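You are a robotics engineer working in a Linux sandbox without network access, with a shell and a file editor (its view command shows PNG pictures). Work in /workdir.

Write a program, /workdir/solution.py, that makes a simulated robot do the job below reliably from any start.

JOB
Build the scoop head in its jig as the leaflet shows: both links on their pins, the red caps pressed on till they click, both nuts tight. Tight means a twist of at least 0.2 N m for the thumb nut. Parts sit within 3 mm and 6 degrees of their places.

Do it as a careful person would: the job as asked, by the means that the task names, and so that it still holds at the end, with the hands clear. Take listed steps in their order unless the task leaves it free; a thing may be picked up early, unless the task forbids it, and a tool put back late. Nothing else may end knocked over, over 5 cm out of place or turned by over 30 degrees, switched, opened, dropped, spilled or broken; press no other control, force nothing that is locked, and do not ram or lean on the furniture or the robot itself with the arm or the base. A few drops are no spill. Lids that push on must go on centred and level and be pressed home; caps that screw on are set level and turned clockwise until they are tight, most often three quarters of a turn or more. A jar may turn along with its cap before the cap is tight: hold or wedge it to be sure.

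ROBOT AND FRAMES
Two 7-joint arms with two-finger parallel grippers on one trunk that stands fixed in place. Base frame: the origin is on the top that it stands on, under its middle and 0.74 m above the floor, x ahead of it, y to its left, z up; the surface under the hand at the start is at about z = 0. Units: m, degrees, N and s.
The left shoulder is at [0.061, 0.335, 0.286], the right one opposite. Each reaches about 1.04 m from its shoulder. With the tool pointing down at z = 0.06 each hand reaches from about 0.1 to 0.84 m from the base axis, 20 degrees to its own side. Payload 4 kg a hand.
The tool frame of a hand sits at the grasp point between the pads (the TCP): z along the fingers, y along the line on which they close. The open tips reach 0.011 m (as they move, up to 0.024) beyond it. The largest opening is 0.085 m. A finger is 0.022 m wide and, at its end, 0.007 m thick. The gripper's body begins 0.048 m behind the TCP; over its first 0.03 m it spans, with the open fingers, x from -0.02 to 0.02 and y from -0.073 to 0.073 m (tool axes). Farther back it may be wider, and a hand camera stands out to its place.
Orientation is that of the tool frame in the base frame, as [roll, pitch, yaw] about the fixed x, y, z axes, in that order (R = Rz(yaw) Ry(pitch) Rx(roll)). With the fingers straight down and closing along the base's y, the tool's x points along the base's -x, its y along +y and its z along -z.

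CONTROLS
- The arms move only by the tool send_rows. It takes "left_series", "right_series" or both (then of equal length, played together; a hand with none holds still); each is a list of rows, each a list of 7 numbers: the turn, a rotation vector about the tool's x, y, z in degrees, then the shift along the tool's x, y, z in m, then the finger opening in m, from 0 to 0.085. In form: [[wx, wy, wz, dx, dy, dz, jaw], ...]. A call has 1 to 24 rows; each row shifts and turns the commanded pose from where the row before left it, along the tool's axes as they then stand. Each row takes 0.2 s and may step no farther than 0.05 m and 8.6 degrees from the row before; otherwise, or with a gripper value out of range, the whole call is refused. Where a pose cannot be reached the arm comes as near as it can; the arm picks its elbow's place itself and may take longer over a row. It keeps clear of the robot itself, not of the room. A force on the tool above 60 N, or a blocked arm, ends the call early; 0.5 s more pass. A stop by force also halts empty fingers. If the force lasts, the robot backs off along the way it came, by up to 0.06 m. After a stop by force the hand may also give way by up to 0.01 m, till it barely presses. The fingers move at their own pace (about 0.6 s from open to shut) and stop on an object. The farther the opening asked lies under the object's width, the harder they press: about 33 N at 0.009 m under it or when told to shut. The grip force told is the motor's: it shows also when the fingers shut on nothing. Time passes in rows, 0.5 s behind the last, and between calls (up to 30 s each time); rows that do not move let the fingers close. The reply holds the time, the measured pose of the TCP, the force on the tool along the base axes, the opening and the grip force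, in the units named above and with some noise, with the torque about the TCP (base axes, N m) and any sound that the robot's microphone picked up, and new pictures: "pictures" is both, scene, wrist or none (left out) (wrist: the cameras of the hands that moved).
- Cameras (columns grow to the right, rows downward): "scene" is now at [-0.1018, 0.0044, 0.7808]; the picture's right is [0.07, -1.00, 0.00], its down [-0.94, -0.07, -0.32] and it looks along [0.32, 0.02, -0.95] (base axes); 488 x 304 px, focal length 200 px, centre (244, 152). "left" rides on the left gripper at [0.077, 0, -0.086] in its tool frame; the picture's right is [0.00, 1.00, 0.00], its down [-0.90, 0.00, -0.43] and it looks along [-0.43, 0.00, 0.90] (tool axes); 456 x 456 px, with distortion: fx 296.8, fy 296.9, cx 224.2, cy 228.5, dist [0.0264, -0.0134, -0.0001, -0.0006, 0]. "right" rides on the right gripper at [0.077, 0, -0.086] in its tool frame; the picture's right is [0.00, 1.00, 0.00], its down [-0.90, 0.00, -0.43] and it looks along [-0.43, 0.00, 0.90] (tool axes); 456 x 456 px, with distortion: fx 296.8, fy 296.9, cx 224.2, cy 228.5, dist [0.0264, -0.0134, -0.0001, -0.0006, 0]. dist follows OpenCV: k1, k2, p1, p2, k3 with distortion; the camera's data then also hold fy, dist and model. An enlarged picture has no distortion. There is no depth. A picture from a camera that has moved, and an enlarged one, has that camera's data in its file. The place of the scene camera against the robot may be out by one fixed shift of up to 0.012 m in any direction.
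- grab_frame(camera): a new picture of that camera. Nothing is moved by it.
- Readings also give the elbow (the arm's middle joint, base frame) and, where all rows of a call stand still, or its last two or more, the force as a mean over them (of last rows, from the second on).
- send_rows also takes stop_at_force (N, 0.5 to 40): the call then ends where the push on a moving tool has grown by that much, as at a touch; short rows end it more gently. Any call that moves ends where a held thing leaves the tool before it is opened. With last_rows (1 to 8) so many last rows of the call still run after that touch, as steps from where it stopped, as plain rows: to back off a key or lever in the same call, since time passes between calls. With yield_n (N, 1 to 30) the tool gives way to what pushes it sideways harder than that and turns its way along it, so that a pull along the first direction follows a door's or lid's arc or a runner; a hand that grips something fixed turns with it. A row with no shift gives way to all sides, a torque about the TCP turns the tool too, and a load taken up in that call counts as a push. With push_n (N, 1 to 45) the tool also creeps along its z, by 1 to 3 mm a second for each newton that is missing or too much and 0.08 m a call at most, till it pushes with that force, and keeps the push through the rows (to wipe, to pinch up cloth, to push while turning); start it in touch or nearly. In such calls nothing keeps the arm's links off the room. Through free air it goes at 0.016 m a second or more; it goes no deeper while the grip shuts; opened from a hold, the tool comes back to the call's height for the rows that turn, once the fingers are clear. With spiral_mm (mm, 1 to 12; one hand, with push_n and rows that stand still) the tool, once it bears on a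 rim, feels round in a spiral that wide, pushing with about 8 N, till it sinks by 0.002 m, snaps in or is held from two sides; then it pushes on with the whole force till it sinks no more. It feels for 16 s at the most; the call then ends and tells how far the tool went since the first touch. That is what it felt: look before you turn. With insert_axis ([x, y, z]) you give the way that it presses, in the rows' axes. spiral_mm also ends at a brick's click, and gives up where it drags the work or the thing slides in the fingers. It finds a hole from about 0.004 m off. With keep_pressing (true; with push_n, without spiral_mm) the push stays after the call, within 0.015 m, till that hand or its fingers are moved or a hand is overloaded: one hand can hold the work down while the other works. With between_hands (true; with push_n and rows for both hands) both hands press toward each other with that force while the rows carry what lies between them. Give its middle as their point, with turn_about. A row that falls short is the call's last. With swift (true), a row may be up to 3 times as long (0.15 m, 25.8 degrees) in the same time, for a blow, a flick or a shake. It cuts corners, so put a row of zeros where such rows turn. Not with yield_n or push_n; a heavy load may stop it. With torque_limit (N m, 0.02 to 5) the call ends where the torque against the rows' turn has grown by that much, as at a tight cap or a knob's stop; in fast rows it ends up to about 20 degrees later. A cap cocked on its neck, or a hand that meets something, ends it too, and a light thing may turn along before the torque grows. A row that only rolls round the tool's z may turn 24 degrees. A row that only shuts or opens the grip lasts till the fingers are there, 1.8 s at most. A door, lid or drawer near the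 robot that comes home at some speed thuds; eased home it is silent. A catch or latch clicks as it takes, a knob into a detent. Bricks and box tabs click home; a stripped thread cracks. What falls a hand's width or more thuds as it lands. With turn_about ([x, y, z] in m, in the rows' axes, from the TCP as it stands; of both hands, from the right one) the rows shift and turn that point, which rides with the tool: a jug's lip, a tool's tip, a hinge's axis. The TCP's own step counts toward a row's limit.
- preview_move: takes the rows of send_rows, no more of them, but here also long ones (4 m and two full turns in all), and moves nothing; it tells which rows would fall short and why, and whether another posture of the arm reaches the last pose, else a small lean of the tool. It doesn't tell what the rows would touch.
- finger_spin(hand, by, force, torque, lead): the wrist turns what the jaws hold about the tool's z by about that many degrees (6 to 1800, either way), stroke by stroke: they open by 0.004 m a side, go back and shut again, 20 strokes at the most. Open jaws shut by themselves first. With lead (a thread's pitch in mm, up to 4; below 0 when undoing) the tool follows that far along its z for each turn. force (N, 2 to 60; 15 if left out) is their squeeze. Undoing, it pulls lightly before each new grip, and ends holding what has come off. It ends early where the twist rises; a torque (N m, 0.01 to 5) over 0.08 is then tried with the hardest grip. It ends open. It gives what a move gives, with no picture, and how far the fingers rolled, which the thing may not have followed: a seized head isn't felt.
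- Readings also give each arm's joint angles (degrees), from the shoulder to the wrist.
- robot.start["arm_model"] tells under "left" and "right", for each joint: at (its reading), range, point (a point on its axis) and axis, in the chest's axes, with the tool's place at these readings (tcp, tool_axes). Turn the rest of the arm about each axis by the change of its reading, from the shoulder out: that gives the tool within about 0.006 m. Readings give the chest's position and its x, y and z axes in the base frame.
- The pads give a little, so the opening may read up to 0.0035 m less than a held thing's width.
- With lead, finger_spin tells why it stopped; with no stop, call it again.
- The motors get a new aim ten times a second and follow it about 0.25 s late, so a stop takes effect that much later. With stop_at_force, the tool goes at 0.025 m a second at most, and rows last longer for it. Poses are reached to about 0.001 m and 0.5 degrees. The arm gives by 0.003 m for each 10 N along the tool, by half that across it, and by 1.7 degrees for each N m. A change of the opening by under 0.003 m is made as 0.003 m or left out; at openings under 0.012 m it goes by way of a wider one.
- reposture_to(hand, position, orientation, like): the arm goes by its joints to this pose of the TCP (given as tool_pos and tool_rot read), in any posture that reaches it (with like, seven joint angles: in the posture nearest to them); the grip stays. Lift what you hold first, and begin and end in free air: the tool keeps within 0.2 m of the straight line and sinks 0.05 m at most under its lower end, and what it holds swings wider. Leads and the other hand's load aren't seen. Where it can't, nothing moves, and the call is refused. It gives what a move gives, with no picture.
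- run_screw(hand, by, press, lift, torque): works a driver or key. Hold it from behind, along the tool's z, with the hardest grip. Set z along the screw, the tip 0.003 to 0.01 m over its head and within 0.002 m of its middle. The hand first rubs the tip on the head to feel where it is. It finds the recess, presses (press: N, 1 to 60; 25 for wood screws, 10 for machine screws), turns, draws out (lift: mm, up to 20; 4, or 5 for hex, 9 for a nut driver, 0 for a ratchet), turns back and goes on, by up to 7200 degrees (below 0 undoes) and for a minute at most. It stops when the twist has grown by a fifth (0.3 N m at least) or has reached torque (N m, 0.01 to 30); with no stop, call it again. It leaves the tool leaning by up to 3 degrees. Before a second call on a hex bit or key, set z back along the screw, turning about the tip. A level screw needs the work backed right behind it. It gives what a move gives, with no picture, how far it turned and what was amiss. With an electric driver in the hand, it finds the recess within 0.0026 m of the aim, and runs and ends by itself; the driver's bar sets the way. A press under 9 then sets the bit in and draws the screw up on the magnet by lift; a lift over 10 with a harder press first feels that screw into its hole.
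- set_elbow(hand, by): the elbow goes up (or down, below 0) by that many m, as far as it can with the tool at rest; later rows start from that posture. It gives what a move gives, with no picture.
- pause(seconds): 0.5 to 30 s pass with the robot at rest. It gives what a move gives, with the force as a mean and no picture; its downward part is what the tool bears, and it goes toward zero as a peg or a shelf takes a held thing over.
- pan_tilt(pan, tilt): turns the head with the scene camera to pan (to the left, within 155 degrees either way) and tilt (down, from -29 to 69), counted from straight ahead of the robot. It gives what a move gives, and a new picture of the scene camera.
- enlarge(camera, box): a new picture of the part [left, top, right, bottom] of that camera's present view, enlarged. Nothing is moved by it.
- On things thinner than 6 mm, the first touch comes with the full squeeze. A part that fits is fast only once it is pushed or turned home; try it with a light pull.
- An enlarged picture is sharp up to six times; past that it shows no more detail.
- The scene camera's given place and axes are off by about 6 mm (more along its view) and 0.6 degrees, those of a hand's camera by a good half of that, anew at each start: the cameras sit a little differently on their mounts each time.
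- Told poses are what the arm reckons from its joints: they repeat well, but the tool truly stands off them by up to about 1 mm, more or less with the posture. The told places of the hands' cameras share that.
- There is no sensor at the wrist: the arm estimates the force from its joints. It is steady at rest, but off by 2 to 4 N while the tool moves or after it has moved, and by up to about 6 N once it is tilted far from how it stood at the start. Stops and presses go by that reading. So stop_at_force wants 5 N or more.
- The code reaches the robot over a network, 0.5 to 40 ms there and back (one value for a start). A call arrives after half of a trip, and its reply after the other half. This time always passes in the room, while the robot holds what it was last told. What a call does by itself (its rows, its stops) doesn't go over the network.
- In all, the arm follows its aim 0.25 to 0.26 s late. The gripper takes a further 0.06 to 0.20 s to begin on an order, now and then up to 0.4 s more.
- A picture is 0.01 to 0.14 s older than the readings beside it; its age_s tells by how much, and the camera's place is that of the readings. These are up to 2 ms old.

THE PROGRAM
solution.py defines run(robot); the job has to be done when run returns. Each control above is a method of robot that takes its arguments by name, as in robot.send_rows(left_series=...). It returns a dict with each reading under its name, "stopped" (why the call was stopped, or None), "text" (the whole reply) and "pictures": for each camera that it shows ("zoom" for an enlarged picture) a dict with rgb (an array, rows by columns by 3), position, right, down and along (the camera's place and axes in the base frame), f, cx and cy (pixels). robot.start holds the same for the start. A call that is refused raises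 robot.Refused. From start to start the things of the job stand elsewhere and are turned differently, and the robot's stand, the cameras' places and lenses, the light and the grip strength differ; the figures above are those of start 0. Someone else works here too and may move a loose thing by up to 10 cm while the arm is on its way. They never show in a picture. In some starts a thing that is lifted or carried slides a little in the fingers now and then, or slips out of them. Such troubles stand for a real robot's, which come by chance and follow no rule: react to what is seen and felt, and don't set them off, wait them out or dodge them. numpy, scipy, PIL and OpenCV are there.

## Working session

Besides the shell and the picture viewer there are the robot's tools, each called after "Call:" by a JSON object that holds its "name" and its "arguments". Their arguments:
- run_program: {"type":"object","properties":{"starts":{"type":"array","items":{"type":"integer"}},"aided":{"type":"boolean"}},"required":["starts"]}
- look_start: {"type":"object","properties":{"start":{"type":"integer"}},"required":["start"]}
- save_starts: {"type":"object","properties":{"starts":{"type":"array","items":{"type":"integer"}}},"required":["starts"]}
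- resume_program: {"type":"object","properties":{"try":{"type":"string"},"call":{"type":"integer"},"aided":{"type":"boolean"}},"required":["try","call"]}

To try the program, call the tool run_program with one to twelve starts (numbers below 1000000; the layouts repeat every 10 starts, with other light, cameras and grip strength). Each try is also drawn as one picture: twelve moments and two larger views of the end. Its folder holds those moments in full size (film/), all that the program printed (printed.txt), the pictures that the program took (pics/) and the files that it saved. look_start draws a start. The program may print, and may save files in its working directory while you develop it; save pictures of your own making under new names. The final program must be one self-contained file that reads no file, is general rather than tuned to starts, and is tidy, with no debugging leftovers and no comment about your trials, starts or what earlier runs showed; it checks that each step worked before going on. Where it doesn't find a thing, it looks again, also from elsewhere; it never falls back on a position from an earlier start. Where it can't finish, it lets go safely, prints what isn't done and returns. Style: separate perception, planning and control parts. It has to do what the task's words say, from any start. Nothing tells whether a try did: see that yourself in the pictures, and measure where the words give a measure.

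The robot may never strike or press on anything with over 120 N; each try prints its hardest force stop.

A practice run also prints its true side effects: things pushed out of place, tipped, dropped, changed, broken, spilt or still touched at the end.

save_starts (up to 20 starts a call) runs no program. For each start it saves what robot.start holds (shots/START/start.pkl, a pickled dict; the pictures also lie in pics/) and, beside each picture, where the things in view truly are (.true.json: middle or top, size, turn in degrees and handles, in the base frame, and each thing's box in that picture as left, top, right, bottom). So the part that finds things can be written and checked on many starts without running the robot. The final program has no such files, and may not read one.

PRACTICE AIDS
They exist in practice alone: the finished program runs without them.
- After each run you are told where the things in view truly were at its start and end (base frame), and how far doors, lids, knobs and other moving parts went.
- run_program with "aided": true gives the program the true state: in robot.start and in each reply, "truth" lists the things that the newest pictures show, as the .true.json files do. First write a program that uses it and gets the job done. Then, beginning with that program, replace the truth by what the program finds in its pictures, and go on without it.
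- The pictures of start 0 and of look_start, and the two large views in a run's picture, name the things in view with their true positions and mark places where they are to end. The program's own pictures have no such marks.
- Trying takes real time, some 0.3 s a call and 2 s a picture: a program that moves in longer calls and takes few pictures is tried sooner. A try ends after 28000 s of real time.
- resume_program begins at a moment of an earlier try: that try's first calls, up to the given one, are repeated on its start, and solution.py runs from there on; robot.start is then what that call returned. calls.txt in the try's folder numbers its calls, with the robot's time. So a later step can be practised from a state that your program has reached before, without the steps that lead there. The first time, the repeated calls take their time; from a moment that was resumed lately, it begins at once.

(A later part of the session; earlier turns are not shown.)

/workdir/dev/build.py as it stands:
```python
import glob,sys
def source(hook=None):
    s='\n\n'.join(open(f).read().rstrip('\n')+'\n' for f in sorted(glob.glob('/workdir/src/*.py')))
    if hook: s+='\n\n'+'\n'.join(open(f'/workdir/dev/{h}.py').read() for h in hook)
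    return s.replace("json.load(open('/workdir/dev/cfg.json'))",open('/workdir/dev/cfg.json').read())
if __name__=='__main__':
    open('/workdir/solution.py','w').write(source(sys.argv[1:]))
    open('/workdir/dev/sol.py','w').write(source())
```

View /workdir/pics/a.png

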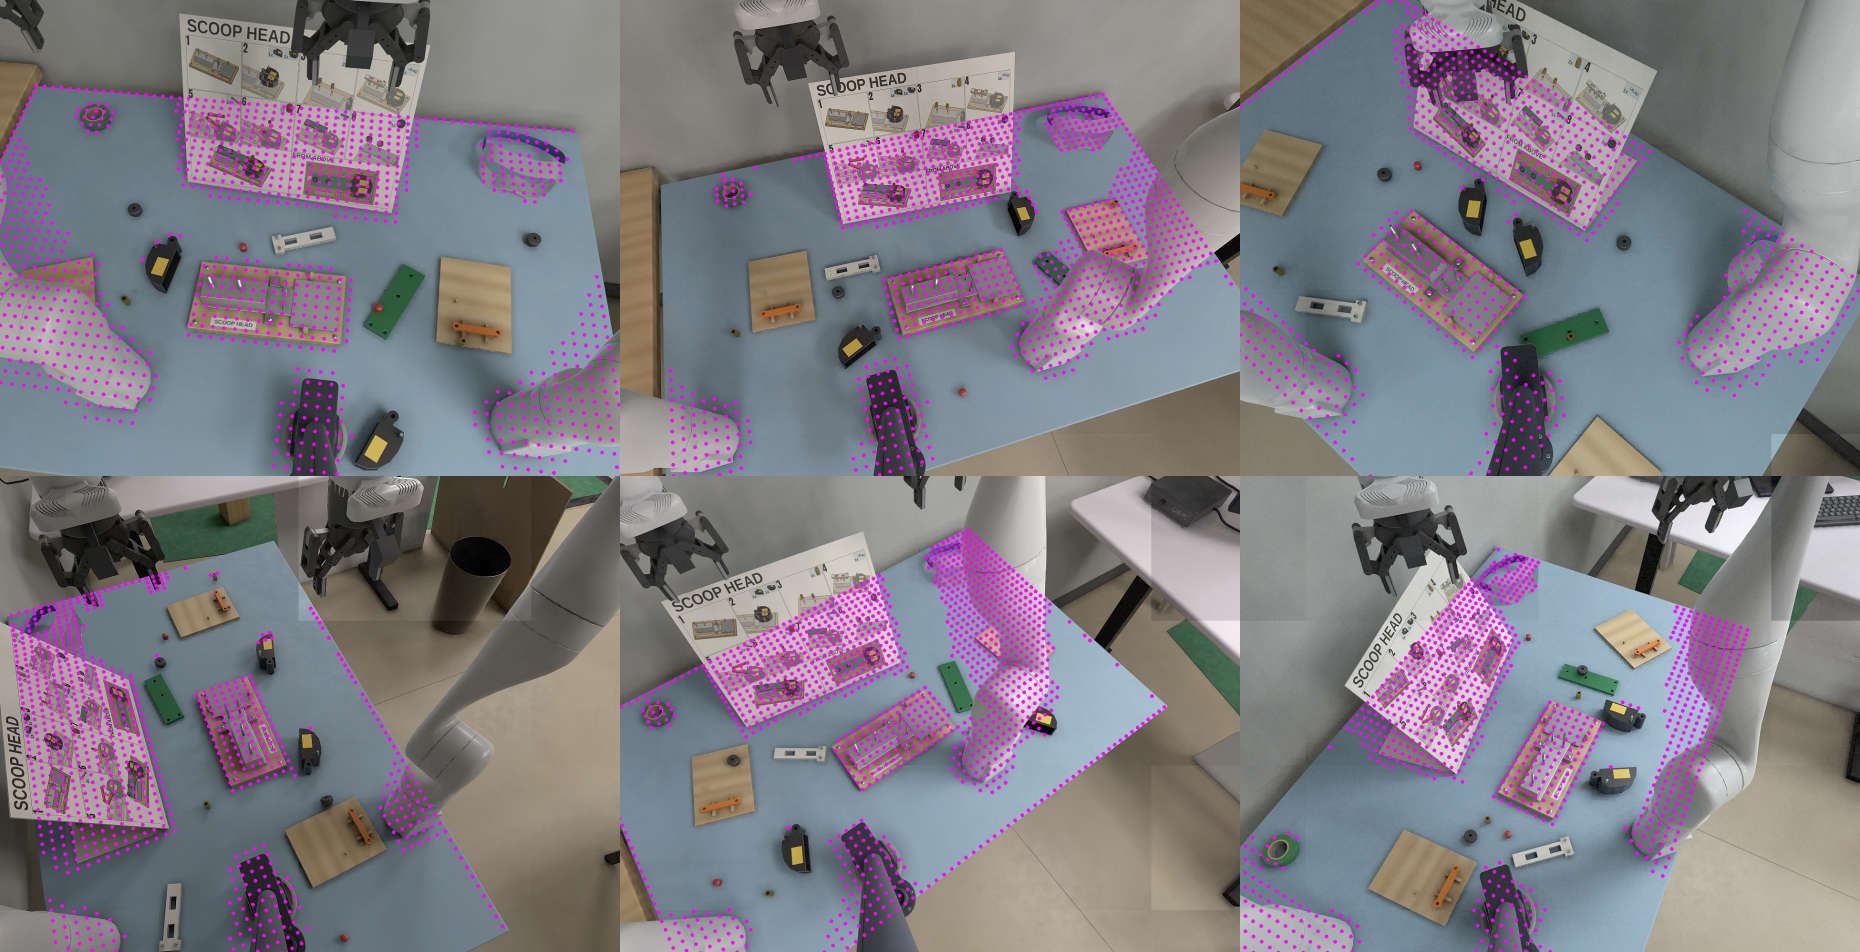

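```bash
cd /workdir; diff -u dev/src_051/50_planning.py src/50_planning.py | head -120; diff -u dev/src_051/30_perception.py src/30_perception.py | head -120
```

```text
--- dev/src_051/50_planning.py	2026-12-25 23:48:21.940707502 +0000
+++ src/50_planning.py	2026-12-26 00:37:24.856982630 +0000
@@ -134,6 +134,26 @@
     return None
 
 
+def skimming(room, scene, start, route, hand, last_height):
+    """The route, brought as near to the table as is safe, so that a load that slips does not bounce far."""
+    def least_height(pose):
+        balls = carry_balls(pose, hand)
+        floors = np.where(obstacles.query(balls[:, :2])[0] < balls[:, 3] + 30, SAFE_LEVEL, level)
+        low = raised(pose, min(0.0, (floors + balls[:, 3] - balls[:, 2]).max()))
+        return (low if room.ease(low, hand) > 0 else pose)[2, 3]
+
+    obstacles, level = cKDTree(scene.obstacles()), scene.loose_level() + 12
+    poses = [pose for leg in route for pose in leg]
+    least = np.array([start[2, 3], *map(least_height, poses)])
+    least[-1] = max(least[-1], last_height)
+    rows_apart = abs(np.arange(len(least)) - np.arange(1, len(least))[:, None])
+    heights = iter((least - 20 * np.maximum(rows_apart - 1, 0)).max(1))
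+    lowered = [[raised(pose, min(0.0, next(heights) - pose[2, 3])) for pose in leg] for leg in route]
+    clear = all(room.ease(new, hand) > min(0.0, room.ease(old, hand)) - 1
+                for old, new in zip(poses, itertools.chain(*lowered)))
+    return lowered if clear else route
+
+
 def way_up(room, start, hand):
     """A pose beside this one and a pose in free air above that, clear of anything overhead; or None."""
     least = min(0.0, room.groping_ease(start, hand) - 1)
--- dev/src_051/30_perception.py	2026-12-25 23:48:21.940667062 +0000
+++ src/30_perception.py	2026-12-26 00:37:24.857747310 +0000
@@ -557,7 +557,7 @@
         self.astray = set()     # the kinds of which a part may lie anywhere and in any way
         self.misses = []        # the grasps that were tried in vain since a part was last taken
         self.cells = self.table.grid(20)
-        self.seen, self.bare = np.zeros((2, len(self.cells)), bool)
+        self.seen, self.bare, self.plain = np.zeros((3, len(self.cells)), bool)     # plain: bare but for parts
 
     def assembly(self):
         if self.jig is None:
@@ -605,6 +605,15 @@
             spots[solids.distance(spots) < 4, 2] += 8
         return spots
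 
+    def obstacles(self):
+        """Where on the table something other than a loose part stands, or may stand."""
+        return self.cells[~self.plain | (self.jig.solids.distance(self.cells + (0, 0, 4)) < 5), :2]
+
+    def loose_level(self):
+        """The height that no loose part reaches, wherever it may have been put."""
+        return max([28.0] + [carry(thing.pose, thing.shape.corners)[:, 2].max() for thing in self.loose]
+                   + [jaw.height for jaw in JAWS.values() if self.lacking(jaw)])
+
     def nearest(self, shape, point, within):
         near = [thing for thing in self.of_kind(shape) if math.dist(thing.centre, point) < within]
         return min(near, key=lambda thing: math.dist(thing.centre, point), default=None)
@@ -649,7 +658,8 @@
         self.loose = [thing for thing in self.loose if still_believed(thing)] + found
         flags = view.flags_at(self.cells[:, None] + at_height(np.r_[circle(0, 0, 9, 8), [(0, 0)]], 0))
         shown = (flags != BLOCKED).all(1) & ~screens.hide(view.eye, self.cells)
-        self.bare[shown] = (flags[shown] & BLUE > 0).all(1)
+        self.bare[shown] = self.plain[shown] = (flags[shown] & BLUE > 0).all(1)
+        self.plain |= solids_of(self.loose).distance(self.cells + (0, 0, 4)) < 20
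         self.seen |= shown & (view.flags_at(self.cells[:, None] + at_height(circle(0, 0, 22, 6), 10)) != BLOCKED).all(1)
 
     def surroundings(self, part):
```

```bash
cd /workdir; diff -u dev/src_051/60_control.py src/60_control.py; diff -u dev/src_051/70_job.py src/70_job.py
```

```text
--- dev/src_051/60_control.py	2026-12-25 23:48:21.940724192 +0000
+++ src/60_control.py	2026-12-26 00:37:24.859355060 +0000
@@ -173,7 +173,8 @@
         least = min(0.0, room.clearance(self.tool, hand, self.elbow) - 3)
         for joints in np.linspace(self.joints, posture, 9)[1:-1]:
             elbow, tool = self.model.frames(joints)
-            if room.clearance(tool, hand, elbow) < least or room.low_clearance(tool, hand) < 10:
+            if room.clearance(tool, hand, elbow) < least or min(room.low_clearance(tool, hand),
+                                                                lowest(tool, hand) - 50) < 10:
                 return False
         try:
             self.rig.call("reposture_to", hand=self.name, position=(goal[:3, 3] / 1000).tolist(),
@@ -189,7 +190,11 @@
         if posture is None or (math.dist(self.elbow, self.model.frames(posture)[0]) < 75 and not (
                 (abs(self.joints) > 135) & (abs(self.joints) > abs(posture) + 8))[::2].any()):
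             return True
-        return self.reposture(self.tool, posture, room)
+        here, top = self.tool.copy(), lifted(self.tool, self.outline)
+        self.via([top], 20)
+        done = (posture := self.model.posture(top)) is not None and self.reposture(top, posture, room)
+        self.via([here], 20)
+        return done
 
     def fly(self, route, room):
         """Follows a route through the air and checks that it got there. An arm that gets stuck goes back."""
--- dev/src_051/70_job.py	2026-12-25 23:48:21.940739202 +0000
+++ src/70_job.py	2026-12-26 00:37:24.858250810 +0000
@@ -78,8 +78,12 @@
         return Room(hand.model, self.scene, other.model.column if as_if_alone else other.body, self.margin, leave_out)
 
     def route(self, hand, goal, as_if_alone=False, thorough=True):
-        room = self.room(hand, as_if_alone=as_if_alone)
-        return find_route(room, hand.tool, goal, hand.envelope, bool(hand.held), thorough)
+        """A way up to the safe level and on to the goal, or None."""
+        top = lifted(hand.tool, hand.outline, SAFE_LEVEL - 2)
+        climb = top[2, 3] - hand.tool[2, 3]
+        way = [raised(hand.tool, by) for by in np.linspace(0, climb, math.ceil(climb / 20) + 1)[1:]]
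+        legs = find_route(self.room(hand, as_if_alone=as_if_alone), top, goal, hand.envelope, bool(hand.held), thorough)
+        return None if legs is None else [way] * bool(way) + legs
 
     def go_over(self, hand, pose, also=np.empty((0, 4))):
         """Takes a hand through the air to a pose, or as near above it as is safe.
@@ -100,7 +104,8 @@
                 route = self.route(hand, goal) if not in_the_way or self.make_way(other, needed) else None
         if route is None:
             raise Trouble(f"no way was found for the {hand.name} arm")
-        hand.fly(route, self.room(hand))
+        room = self.room(hand)
+        hand.fly(skimming(room, self.scene, hand.tool, route, hand.outline, pose[2, 3]) if hand.held else route, room)
 
     def make_way(self, hand, sweep):
         """Takes an arm out of the way of some balls. Returns whether it could."""
@@ -319,8 +324,7 @@
             raise
         self.scene.misses.clear()
         hand.line(raised(hand.tool, 8), 4)
-        hand.via(way_up(self.room(hand), hand.tool, hand.outline) or [], 15)
-        hand.rise()
+        hand.via((way_up(self.room(hand), hand.tool, hand.outline) or [])[:1], 15)
         hand.check_load()
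 
     def drag(self, part):
@@ -446,7 +450,7 @@
         scene, held = self.scene, hand.held
         landing = self.landing(step, spin)
         aside = shift(y=14 * np.sign(landing[1, 3]) * (step.shape is LINK))
-        self.go_over(hand, scene.jig.pose @ landing @ aside @ inv(held.pose))
+        self.go_over(hand, lifted(scene.jig.pose @ landing @ aside @ inv(held.pose), hand.outline))
         wide = hand.picture()
         close, shown = self.look_at_load(hand)
         if not shown or abs(to_step(hand.hold.pose @ held.pose)[3:]).max() > 10:
```

```bash
cd /workdir; sed -n 1,330p src/70_job.py
```

```text
# =============================================================================
# The job
# =============================================================================

@dataclass
class Step:
    """One part of the leaflet's order. Poses and heights are in the jig's frame."""
    name: str
    shape: Shape
    seat: object                # gives the part's pose from the parts fitted so far
    entry: float                # the top of what it goes over
    finish: object              # what brings it home and lets go, once it is over its pins
    short: tuple = (0, 0, 0)    # where it is lowered to, counted from its seat
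    rests: bool = True          # whether it bears on something there


TIGHT, TIGHTENING = 0.3, 0.4    # N m, with a margin for the wrist's reckoning
FEELING_PATH = np.r_[[(0, 1.3), (0, 0), (0, -1.4), (1.3, 0), (-1.3, 0)], circle(0, 0, 2.5, 6)[:, ::-1],
                     circle(0, 0, 3.6, 8)[:, ::-1]]


def jaw_pin(fitted, side):
    return carry(fitted[JAWS[side].name].pose, (JAW_PIN[0], side * JAW_PIN[1], 0))[:2]


def slider_lag(fitted):
    """How far the slider stands behind its place."""
    return SLIDER_X - fitted["slider"].pose[0, 3] if "slider" in fitted else 0.0


def out_of_reach(fitted):
    """Whether the slider, which no link holds yet, stands too far back for one."""
    return slider_lag(fitted) > 1 and all(part.shape is not LINK for part in fitted.values())


def link_seat(fitted, side):
    """Between the slider's pin and the jaw's; it meets the jaw's first, and so stays within that one's play."""
    front, back = jaw_pin(fitted, side), carry(fitted["slider"].pose, (0, side * SLIDER_PIN_Y, 0))[:2]
    along = (front - back) / math.dist(front, back)
    half = np.clip(math.dist(front, back), LINK_SPAN - 1.2, LINK_SPAN + 1.2) / 2
    return flat(*front - along * half, LINK_LEVEL, math.degrees(math.atan2(along[1], along[0])))


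def leaflet_steps():
    sides, studs = {"left": 1, "right": -1}.items(), dict(zip(("front", "back"), STUD_XS)).items()
    pin_top = PLATE_TOP + JAW_PIN_TOP
    return [
        Step("left jaw", JAWS[1], lambda _: flat(0, PIVOT_Y, PLATE_TOP, 0.6), PIVOT_TOP, Job.let_go),
        Step("right jaw", JAWS[-1], lambda _: flat(0, -PIVOT_Y, PLATE_TOP, -0.6), PIVOT_TOP, Job.press_down,
             (0, 0, 7.5), rests=False),
        *(Step(f"{name} bush", BUSH, lambda _, x=x: shift(x, 0, BLOCK_TOP), STUD_TOP, Job.let_go)
          for name, x in studs),
        Step("slider", SLIDER, lambda fitted: shift(SLIDER_X - slider_lag(fitted), 0, BLOCK_TOP), STUD_TOP,
             Job.push_forward, (-4, 0, 0)),
        *(Step(f"{name} link", LINK, lambda fitted, s=side: link_seat(fitted, s), pin_top, Job.let_go)
          for name, side in sides),
        *(Step(f"{name} cap", CAP, lambda fitted, s=side: shift(*jaw_pin(fitted, s), CAP_LEVEL), pin_top,
               Job.snap_on, (0, 0, 1)) for name, side in sides),
        Step("cover", COVER, lambda _: shift(z=COVER_LEVEL), STUD_TOP, Job.let_go),
        *(Step(f"{name} nut", NUT, lambda _, x=x: shift(x, 0, NUT_LEVEL), STUD_TOP, Job.screw_down, (0, 0, 5.2))
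          for name, x in studs)]


class Worker:
    """Moves the hands about the table, looks for things and carries them."""

    def __init__(self, robot):
        self.rig = Rig(robot)
        view = self.rig.overview()
        self.scene = Scene(view)
        self.scene.update(view)
        self.margin = WIDE_MARGIN

    # ---- getting about ----

    def room(self, hand, leave_out=(), as_if_alone=False):
        other = self.rig.other(hand)
        return Room(hand.model, self.scene, other.model.column if as_if_alone else other.body, self.margin, leave_out)

    def route(self, hand, goal, as_if_alone=False, thorough=True):
        """A way up to the safe level and on to the goal, or None."""
        top = lifted(hand.tool, hand.outline, SAFE_LEVEL - 2)
        climb = top[2, 3] - hand.tool[2, 3]
        way = [raised(hand.tool, by) for by in np.linspace(0, climb, math.ceil(climb / 20) + 1)[1:]]
        legs = find_route(self.room(hand, as_if_alone=as_if_alone), top, goal, hand.envelope, bool(hand.held), thorough)
        return None if legs is None else [way] * bool(way) + legs

    def go_over(self, hand, pose, also=np.empty((0, 4))):
        """Takes a hand through the air to a pose, or as near above it as is safe.

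        The other arm makes way if it has to, also for the way down and for a line of sight, given as balls.
        """
        other, goal = self.rig.other(hand), lifted(pose, hand.envelope)
        if hand.model.posture(pose) is None or hand.model.posture(goal) is None:
            raise Trouble(f"the {hand.name} arm does not reach that far")
        outline = bulk(hand.envelope)
        needed = np.r_[hand.model.body(pose, outline), hand.model.body(goal, outline), also]
        in_the_way = ball_gap(needed, other.body[len(other.model.column):]) < 10
        hand.tidy_posture(self.room(hand))
        route = None if in_the_way else self.route(hand, goal, thorough=False)
        if route is None and (route := self.route(hand, goal, as_if_alone=True)) is not None:
            sweep = np.concatenate([needed] + [hand.model.body(stop, outline) for leg in route for stop in leg[::-2]])
            if not self.make_way(other, sweep):
                route = self.route(hand, goal) if not in_the_way or self.make_way(other, needed) else None
        if route is None:
            raise Trouble(f"no way was found for the {hand.name} arm")
        room = self.room(hand)
        hand.fly(skimming(room, self.scene, hand.tool, route, hand.outline, pose[2, 3]) if hand.held else route, room)

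    def make_way(self, hand, sweep):
        """Takes an arm out of the way of some balls. Returns whether it could."""
        hand.tidy_posture(self.room(hand))
        poses = waiting_poses(self.room(hand), hand.tool, hand.envelope, sweep,
                              (self.scene.jig or self.scene.table).pose)
        for thorough, pose in itertools.product((False, True), poses[:5]):
            route = self.route(hand, pose, thorough=thorough)
            if route is not None:
                hand.fly(route, self.room(hand))
                hand.waiting = True
                return True
        return False

    # ---- looking ----

    def look(self, hand, thing, attitude, distance=225.0, screens=Solids(), earlier=()):
        """A wide view of a thing from about that attitude, past some screens and unlike the earlier views."""
        points = carry(thing.pose, thing.shape.marks[::5])
        candidates = look_attitudes(attitude, points, screens, [thing.centre - view.eye for view in earlier])
        for as_if_alone, choice in ((False, candidates[:10]), (True, candidates), (False, candidates[10:])):
            room = self.room(hand, as_if_alone=as_if_alone)
            for pose in itertools.islice(viewpoints(room, hand.mount, hand.outline, points, distance, choice), 3):
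                with suppress(Trouble):
                    self.go_over(hand, pose, beads((pose @ hand.mount)[:3, 3], thing.centre, 20))
                    return hand.picture()
        raise Trouble(f"the {hand.name} hand found no place from which to see the {thing.shape.name}")

    def calibrate(self, hand):
        """Learns how the hand's camera sits, from several views of the jig."""
        if hand.calibrated:
            return
        scene, fits, sightings = self.scene, [], []
        points = carry(scene.jig.pose, at_height(rectangle(-130, 70, -40, 40), 20))
        poses = list(viewpoints(self.room(hand, as_if_alone=True), hand.mount, hand_balls(WIDEST_OPENING), points, 270,
                                attitudes(30, (0, 20, 35)), 10))
        hand.opening = WIDEST_OPENING
        for pose in sorted(spread_out(poses, 4), key=lambda pose: hand.model.to_polar(pose)[5]):
            with suppress(Trouble):
                self.go_over(hand, pose, beads((pose @ hand.mount)[:3, 3], scene.jig.centre, 40))
                fits.append(scene.sight_jig(hand.picture(), [fit.pose for _, fit in sightings[-1:]]))
                if fits[-1].support > 0.6:
                    sightings.append((hand.tool.copy(), fits[-1]))
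        result = calibrate(hand.mount, sightings) if len(sightings) > 1 else None
        if result is None:
            scene.jig = None if len(fits) > 1 and not sightings else scene.jig
            raise Trouble(f"the {hand.name} camera did not find the jig")
        before = scene.jig.centre
        hand.mount, scene.jig.pose = result
        hand.calibrated = True
        if not self.rig.head_offset.any():
            self.rig.head_offset = (scene.jig.centre - before) * (1, 1, 0)
            scene.correct(self.rig.head_offset)

    def examine(self, hand, part):
        """Finds out from three sides whether this is a part, and how it lies. Returns the views."""
        scene, views, guess = self.scene, [], part.pose
        for _ in range(5):
            scene.update(self.look(hand, part, hand.tool, screens=solids_of(scene.assembly()), earlier=views))
            views = views[-2:] + [hand.picture(part.centre, part.shape.radius + 25)]
            support = scene.measure_fallen(views, part, guess)
            if support < 0.45:
                break
            if len(views) == 3 and support > 0.7:
                scene.confirm(part)
                return views
        scene.dismiss(part)
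        raise Trouble(f"the {part.shape.name} is not where it seemed to be")

    def survey(self, view, shape):
        """Takes in a view. If a part of this kind is astray, examines whatever may be it."""
        scene = self.scene
        scene.update(view)
        if shape not in scene.astray:
            return
        for part in [part for part in scene.of_kind(shape) if not part.sure] + scene.suspects(view, shape):
            for hand in sorted(self.rig.hands, key=lambda hand: math.dist(hand.model.shoulder, part.centre)):
                if not scene.knows(shape) and not scene.settled(part):
                    with suppress(Trouble):
                        self.calibrate(hand)
                        self.examine(hand, part)
            if not part.sure and not scene.knows(shape) and not scene.settled(part):
                scene.dismiss(part)

    def look_over(self, shape):
        """Looks at the parts of the table that do not count as seen, until this kind is found."""
        scene = self.scene
        bare_ground = scene.backdrop() + scene.assembly()[:shape not in scene.astray]
        scene.seen |= solids_of(bare_ground).distance(scene.cells + (0, 0, 5)) < 10
        while not scene.knows(shape) and not scene.seen.all():
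            cells = np.flatnonzero(~scene.seen)
            spots = scene.spots()[cells]
            options = [(hand, *search_view(self.room(hand, as_if_alone=True), hand.mount, hand.outline, spots))
                       for hand in self.rig.hands]
            hand, pose, seen = max(options, key=lambda option: option[2].sum())
            if seen.sum() < 3:
                break
            scene.seen[cells[seen]] = True
            with suppress(Trouble):
                self.go_over(hand, pose, beads((pose @ hand.mount)[:3, 3], spots[seen].mean(0), 50))
                self.survey(hand.picture(), shape)

    def search(self, shape):
        """Finds things of this kind: where none has looked yet, where the table is not bare, and at last anywhere."""
        scene = self.scene
        while self.rig.dropped:
            scene.lose(self.rig.dropped.pop())
        for attempt in range(4):
            if scene.knows(shape):
                break
            if attempt > 1:
                scene.decoys.clear()
                scene.astray |= {shape} - {JIG}
            if attempt or shape in scene.astray:
                self.survey(self.rig.overview(), shape)
            if attempt:
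                scene.seen &= scene.bare & (attempt < 3)
            self.look_over(shape)
        if not (scene.jig if shape is JIG else scene.of_kind(shape)):
            raise GiveUp(f"the {shape.name} is nowhere to be seen")

    def look_at_part(self, hand, plan):
        """Finds the plan's part again from close by. Returns it, and the views that show how it lies."""
        scene, part = self.scene, plan.part
        for _ in range(3):
            scene.update(self.look(hand, part, plan.grasp))
            before, part = part, scene.nearest(part.shape, part.centre, 150) or part
            if math.dist(part.centre, before.centre) < 50:
                break
        if part.sure or part.shape not in scene.astray:
            views = [hand.picture(part.centre, part.shape.radius + 14)]
            if scene.measure_loose(views, part, 0.85 if part.sure else 0.8):
                return part, views
        return part, self.examine(hand, part)

    def look_at_load(self, hand):
        """Measures how the part lies in the fingers. Returns the view, and whether it showed the part."""
        held = hand.held
        view = hand.picture(hand.load.centre, held.shape.radius + 14)
        fit = fit_held(view, held, hand.tool)
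        shown = fit.support > 0.66
        if shown:
            held.pose = inv(hand.tool) @ fit.pose
        return view, shown

    # ---- choosing ----

    def plans(self, parts, seat, favourite):
        """Hands with plans to get one of these parts to the seat, then to better places; the best first."""
        hands, shape = self.rig.hands, parts[0].shape
        hand_of = {hand.model: hand for hand in hands}

        def effort(plan):
            hand = hand_of[plan.arm]
            spins = [hand.model.to_polar(pose)[5] for pose in (hand.tool, plan.grasp, plan.delivery)]
            return (abs(np.diff(spins)).sum() / 20 + apart(plan.grasp, shift(*hand.model.shoulder)) / 60
                    + 8 * hand.waiting + 8 * (not hand.calibrated) - 30 * (hand is favourite) - plan.merit)

        rooms = {part: [self.room(hand, [part], True) for hand in hands] for part in parts}
        if seat is None:
            handy = [list(holds(shape, [shape.grip], [0]))] * len(hands)
        else:
            ways = [seatings(self.room(hand, parts, True), shape, self.scene.jig.pose @ seat) for hand in hands]
            handy = [sorted((hold for hold, _ in way), key=lambda hold: hold.cost) for way in ways]
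            direct = [plan for part in parts for room, way in zip(rooms[part], ways)
                      for plan in direct_plans(room, part, way)]
            for plan in sorted(direct, key=effort)[:4]:
                yield hand_of[plan.arm], plan
        for part in sorted(parts, key=lambda part: part.toppled):
            for turning in (True, False)[:1 + part.toppled]:
                for plan in sorted(staging_plans(rooms[part], self.scene, part, handy, turning), key=effort):
                    yield hand_of[plan.arm], plan

    def choose(self, groups, seat, favourite=None):
        """The best plan that can be carried out for the first group of parts that has one.

        The margins are narrowed only if there is none. Parts that cannot be taken at all are slid into the open,
        or else sought afresh.
        """
        for parts, self.margin in itertools.product(filter(None, groups), (WIDE_MARGIN, NARROW_MARGIN)):
            for hand, plan in itertools.islice(self.plans(parts, seat, favourite), 24):
                if can_carry(self.room(hand, [plan.part], True), plan):
                    return hand, plan
        for part in itertools.chain(*groups):
            self.scene.astray.add(part.shape)
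            if (part.sure or seat is None) and not (part.sure and self.drag(part)):
                self.scene.dismiss(part)
        raise Trouble(f"no way was found to take the {part.shape.name}")

    # ---- handling ----

    def close_on(self, hand, plan, views):
        """From just above the part, looks at it once more, goes down and grips it."""
        scene, part, planned = self.scene, plan.part, plan.grasp
        view, least = hand.picture(part.centre, part.shape.radius + 12), 0.5 if part.sure else 0.6
        if not (scene.measure_loose([view], part, least) and scene.measure_loose([view] + views, part, least)
                and much_alike(plan.grasp, planned)):
            raise Trouble(f"the {part.shape.name} does not lie as it did")
        hand.align(plan.hover)
        if hand.lower(hand.tool[2, 3] - plan.grasp[2, 3], 8):
            raise Trouble(f"the fingers met something at the {part.shape.name}")
        hand.take(part.shape, plan.hold, plan.grasp)
        scene.loose.remove(part)

    def pick(self, hand, plan, views):
        grasp, hover, hand.opening = plan.grasp, plan.hover, plan.opening
        way_in = way_up(self.room(hand, [plan.part], True), hover, hand_balls(plan.opening))
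        beside = way_in[0] if way_in else hover
        self.scene.misses.append(grasp)
        self.go_over(hand, beside, hand.model.body(grasp, bulk(hand.envelope)))
        hand.via([beside, hover], 20)
        try:
            self.close_on(hand, plan, views)
        except Trouble:
            hand.via([hover, beside], 6)
            raise
        self.scene.misses.clear()
        hand.line(raised(hand.tool, 8), 4)
        hand.via((way_up(self.room(hand), hand.tool, hand.outline) or [])[:1], 15)
        hand.check_load()

    def drag(self, part):
```

```bash
cd /workdir; python3 dev/build.py; cd dev; cat dry.py | head -150; (time timeout 550 python3 dry.py same 0) 2>&1 | tail -80
```

```text
"""dry run of the job's planning, with true poses in place of pictures"""
import os; os.environ['OMP_NUM_THREADS']='1'; os.environ['OPENBLAS_NUM_THREADS']='1'
from off import *
from top import top
import sol,copy,traceback,types
def base_scenes():
    f='/workdir/dev/dry_scenes.pkl'
    if not os.path.exists(f):
        out={}
        for s in range(10):
            st,v=mosaic(10+s);sc=Scene(v);sc.update(v)
            st={k:x for k,x in st.items()}; st['pictures']={k:{**p,'rgb':np.zeros((456,1))} for k,p in st['pictures'].items()}
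            out[s]=(st,sc.table.pose,sc.table.half,sc.leaflet.pose,sc.jig.pose,[(t.shape.name,t.pose) for t in sc.loose],v.pose)
        pickle.dump(out,open(f,'wb'))
    return pickle.load(open(f,'rb'))
B=base_scenes()
class TooLong(BaseException): pass
class World:
    def __init__(w,i,j,seed):
        w.rng=rng=np.random.default_rng(seed); w.start,tp,half,lp,jp,_,w.head=copy.deepcopy(B[i])
        w.table=Table(tp,half);w.leaflet=Thing(LEAFLET,lp);w.jig=Thing(JIG,jp)
        things=[Thing(SH[n],jp@inv(B[j][4])@p) for n,p in B[j][5]]
        w.things=[]
        for t in sorted(things,key=lambda t:-t.shape.radius):
            if i==j or (t.pose[2,3]<5 and w.ok(t)): w.things.append(t)
            elif t.pose[2,3]>5 and any(o.shape in(BOARD,COVER) and o.solids.distance([(*t.centre[:2],4)])[0]<0 for o in w.things): w.things.append(t)
        for sh,n in PARTS_LIST.items():
            while sum(t.shape is sh for t in w.things)<n:
                r,a=rng.uniform(150,480),rng.uniform(0,360)
                t=Thing(sh,flat(*carry(jp@turn(2,a),(r,0,0))[:2],0,rng.uniform(0,360)))
                if w.ok(t): w.things.append(t)
        if 100<=seed<200:
            for t in w.things:
                if not t.shape.symmetry and rng.random()<.3 and t.pose[2,3]<5: t.pose=shift(*t.pose[:2,3])@tipped(t.shape,turn(2,rng.uniform(0,360))@turn(1,180 if t.shape is NUT else 90))
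        w.pdrop=0 if seed<200 else .025 if seed==200 else .06;w.drops=[];w.want=0;w.time=0;w.calls=0;w.events=[]
    def ok(w,t):
        p=carry(t.pose,t.shape.corners)*(1,1,0)+(0,0,4)
        p=np.r_[p,carry(t.pose,t.shape.marks)*(1,1,0)+(0,0,4)]
        if w.table.inset(p).min()<30 or np.hypot(*t.centre[:2])>800 or (w.leaflet.solids.hide(w.head[:3,3],p)).any(): return False
        if solids_of([w.jig,w.leaflet]+[o for o in w.things if o is not t]).distance(p).min()<22: return False
        return ball_gap(np.c_[p,np.zeros(len(p))],np.r_[[(0,0,0,112),(60,330,0,77),(60,-330,0,77)]])>0
def drop(w,t,fitted):
    rng=w.rng;c=t.centre
    others=solids_of([w.jig,w.leaflet]+w.things+fitted)
    for _ in range(500):
        R=np.eye(4);R[:3,:3]=t.shape.rests[rng.integers(len(t.shape.rests))] if rng.random()<.4 else turn(0,180*rng.integers(2))[:3,:3]
        if t.shape is SLIDER and R[2,2]<-.9: R=turn(1,4.4)@R if 0 else R
        p=tipped(t.shape,turn(2,rng.uniform(0,360))@R@shift(*-t.shape.centre));p=shift(*(c[:2]+rng.normal(0,80,2)))@p
        if t.shape.reversible and lean_of(p)>90: p=p@t.shape.half_turns[0]
        for z in (0,15.7,21.4):
            t.pose=raised(p,z);P=carry(t.pose,np.r_[t.shape.corners,t.shape.marks])
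            under=w.jig.solids.distance([(*t.centre[:2],z-1)])[0]<0
            if (z==0 or under) and others.distance(P).min()>-.01 and w.table.inset(P).min()>5 and ball_gap(np.c_[P,0*P[:,0]],np.r_[[(0,0,0,55),(60,330,0,55),(60,-330,0,55)]])>0:
                w.things.append(t);w.drops.append(f'{t.shape.name}@{t.centre[0]:.0f},{t.centre[1]:.0f},{z:.0f}/{lean_of(t.pose):.0f}');return
def install(w,verbose):
    def hread(s,r):
        if hasattr(s,'tool'): return
        _read(s,r)
    def send(s,steps,**o):
        for st in steps:
            s.tool=s.tool@from_step(st); w.time+=.2
            if s.model.slack(s.tool)<-6: w.events.append(f'unreachable {s.name} {desc(s.tool)} {s.model.slack(s.tool):.0f}')
        w.time+=.6;w.calls+=1
        if w.time>1100+500*len(w.drops): raise TooLong
        q=s.model.posture(s.tool)
        if q is not None: s.joints=q;s.elbow=s.model.frames(q)[0]
        ball=np.r_[s.model.limb_balls(s.tool,s.elbow)[2:],carry_balls(s.tool,s.outline)]
        if getattr(s.rig.other(s),'held',None) and s.held: ball=ball[:-len(s.held.shape.balls)]
        ob=s.rig.other(s).body
        if s.rig.other(s).held: ob=ob[:-len(s.rig.other(s).held.shape.balls)]
        g=min(ball_gap(ball,ob),ball_gap(ball,MAST),(w.leaflet.solids.distance(ball[:,:3])-ball[:,3]).min())
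        if g<0: w.events.append(f'collision {s.name} {desc(s.tool)} {g:.0f} arm {ball_gap(ball,ob):.0f} mast {ball_gap(ball,MAST):.0f} '+'<'.join(x.name for x in traceback.extract_stack()[::-1] if 'sol.py' in x.filename)[:90]);verbose and print(w.events[-1])
        if s.opening==0 and (w.want or getattr(s,'got',None)):
            o=s.rig.other(s)
            if getattr(s,'got',None) and not getattr(o,'got',None) and s.tool[2,3]>60 and len(steps)>3 and not o and 0: pass
            if getattr(s,'got',None):
                if not getattr(o,'got',None) and lowest(s.tool,s.outline)>100 and w.rng.random()<w.pdrop and len(w.drops)<3:
                    t,rel=s.got;s.got=None;t.pose=s.tool@rel;s.width=0;drop(w,t,w.job.scene.assembly())
                    if verbose: print('   DROP',w.drops[-1])
            elif getattr(o,'got',None):
                s.got=(o.got[0],inv(s.tool)@o.tool@o.got[1]);s.width=w.want;w.handovers+=1
            else:
                t=min((t for t in w.things if t.shape.grip),key=lambda t:t.solids.distance([carry(s.tool,(0,0,22))])[0])
                s.got=(t,inv(s.tool)@t.pose);w.things.remove(t);s.width=w.want
        else:
            if getattr(s,'got',None):
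                t,rel=s.got;s.got=None;t.pose=s.tool@rel
                if getattr(s.rig.other(s),'got',None): s.width=s.opening;return {'stopped':None}
                if carry(t.pose,t.shape.corners)[:,2].min()<12: t.pose=tipped(t.shape,t.pose) if lean_of(t.pose)>8 else flat(*t.pose[:2,3],0,yaw_of(t.pose))
                if t.centre[2]<35 and w.jig.solids.distance([t.centre*(1,1,0)+(0,0,5)])[0]>0: w.things.append(t)
            s.width=s.opening
        return {'stopped':None}
    def fview(eye,pose,balls,test):
        v=types.SimpleNamespace(eye=eye,pose=pose,blank_out=lambda *a:None)
        v.shows=lambda P:test(P)&~balls_hide(balls,eye,P)&~w.leaflet.solids.hide(eye,P); return v
    def picture(s,target=None,half=0):
        cam=s.tool@s.mount
        def test(P):
            x=carry(inv(cam),P);return (abs(x[:,:2]).max(1)<.76*x[:,2])&(x[:,2]<600)
        return fview(cam[:3,3],cam,np.r_[MAST,s.model.column,s.rig.other(s).body,carry_balls(s.tool,finger_balls(s.width))],test)
    def overview(s): return fview(w.head[:3,3],w.head,np.concatenate([MAST[:-3][MAST[:-3,2]<700]]+[h.body for h in s.hands]),lambda P:np.ones(len(P),bool))
    def sinit(s,v):
        s.table,s.leaflet,s.jig,s.loose,s.fitted,s.decoys=w.table,w.leaflet,Thing(JIG,w.jig.pose.copy()),[],{},[]
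        s.astray=set();s.misses=[];s.cells=s.table.grid(20);s.seen,s.bare,s.plain=np.zeros((3,len(s.cells)),bool)
    def update(s,v):
        vis=lambda t:v.shows(carry(t.pose,t.shape.marks)).mean()
        same=lambda a,b,d:a.shape is b.shape and math.dist(a.centre,b.centre)<d
        kept=[t for t in s.loose if t.sure and (vis(t)<.3 or any(same(t,x,6) for x in w.things))]
        found=[Thing(t.shape,t.pose.copy()) for t in w.things if vis(t)>.6 and not (t.shape.symmetry and t.toppled) and w.jig.solids.distance([(*t.centre[:2],5)])[0]>0 and not any(same(t,x,6) for x in kept)]
        s.loose=kept+[t for t in s.loose if not t.sure and vis(t)<.95 and not any(same(f,t,25+t.shape.radius/2) for f in found)]+found
        placed=[p.shape for p in s.fitted.values()]
        for sh,n in {**PARTS_LIST,BOARD:2}.items():
            for st in s.of_kind(sh)[::-1][n-placed.count(sh):]: s.loose.remove(st)
        shown=v.shows(s.cells);s.seen|=shown&np.all([v.shows(s.cells+(*d,10)) for d in circle(0,0,22,4)],0)
        s.bare[shown]=s.plain[shown]=solids_of(w.things+[w.jig,w.leaflet]).distance(s.cells[shown]+(0,0,3))>9;s.plain|=solids_of(s.loose).distance(s.cells+(0,0,4))<20
    def suspects(s,v,shape):
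        return [Thing(t.shape,t.pose.copy()) for t in w.things if t.shape is shape and (v.shows(carry(t.pose,t.shape.marks))&~solids_of(s.assembly()).grown(-1).hide(v.eye,carry(t.pose,t.shape.marks))).mean()>.6]
    sol.Scene.suspects=suspects;sol.colours_show=lambda *a:True;sol.is_gone=lambda *a:False
    def look_at_part(s,hand,plan):
        if w.rng.random()<w.pmove:
            t=min(w.things,key=lambda t:math.dist(t.centre,plan.part.centre));old=t.pose
            if t.pose[2,3]<5 and not (t.shape is COVER and any(3<o.pose[2,3]<12 for o in w.things)):
                t.pose=shift(*w.rng.uniform(-70,70,2))@old@turn(2,w.rng.uniform(-20,20))
                if not w.ok(t): t.pose=old
        return _lap(s,hand,plan)
    H=sol.Hand;H.read=hread;H.send=send;H.picture=picture;H.tidy_posture=lambda s,r:True
    H.spin=lambda s,t:s.release(12); H.wring=lambda s,t:t
    sol.Rig.overview=overview;sol.Rig.heard_click=lambda s:True
    sol.Scene.__init__=sinit;sol.Scene.update=update
    sol.fit_edges=lambda v,sh,g,*a:Fit(g,np.eye(6),1.0)
    def fl(v,p,o):
        t=min((t for t in w.things if t.shape is p.shape),key=lambda t:math.dist(t.centre,p.centre),default=None)
        return Fit(t.pose.copy(),np.eye(6),1.0) if t and math.dist(t.centre,p.centre)<12 else Fit(p.pose,np.eye(6),0)
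    sol.fit_fallen=lambda v,sh,m,*a:fl(v,Thing(sh,shift(*m-sh.centre)),None)
    def fl2(v,p,o):
        f=fl(v,p,o);return f if p.sure or lean_of(f.pose)<8 else Fit(p.pose,np.eye(6),0.5)
    sol.fit_loose=fl2
    def take(s,shape,hold,grasp):
        w.want=hold.width-1
        try: _take(s,shape,hold,grasp)
        finally: w.want=0
    H.take=take
    sol.search_colours=lambda *a:w.jig.pose;sol.colour_match=lambda *a:(1,1);sol.calibrate=lambda m,s:(m,w.jig.pose.copy())
    H.lower=lambda s,by,f,stride=5:(s.line(raised(s.tool,-by),stride),False)[1]
    sol.Worker.look_at_part=look_at_part
    def choose(s,*a,**k):
        r=_choose(s,*a,**k);h,p=r
        if verbose: print(f'   {w.time:.0f}s choose {h.name} {p.part.shape.name} {desc(p.part.pose)} grasp {desc(p.grasp)} merit {p.merit:.0f} direct {p.direct} onward {p.onward is not None}')
        w.staged+=.5*(not p.direct);w.narrow+=s.margin<10;return r
    sol.Worker.choose=choose
0 0 0 OK  sim 379 cpu 9 staged 0.0 narrow 0 ho 0   
1 1 0 OK  sim 406 cpu 18 staged 2.0 narrow 0 ho 0   
2 2 0 OK  sim 436 cpu 21 staged 2.0 narrow 0 ho 0   
3 3 0 OK  sim 446 cpu 28 staged 3.0 narrow 0 ho 0   
4 4 0 OK  sim 420 cpu 20 staged 2.0 narrow 0 ho 0   
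6 6 0 OK  sim 386 cpu 18 staged 1.0 narrow 0 ho 0   
5 5 0 OK  sim 527 cpu 35 staged 5.0 narrow 0 ho 0   
7 7 0 OK  sim 468 cpu 33 staged 3.0 narrow 0 ho 0   
8 8 0 OK  sim 467 cpu 26 staged 3.5 narrow 0 ho 0   
9 9 0 OK  sim 463 cpu 23 staged 2.5 narrow 0 ho 0   
10 of 10

real	2m6.040s
user	3m49.176s
sys	0m3.214s
```

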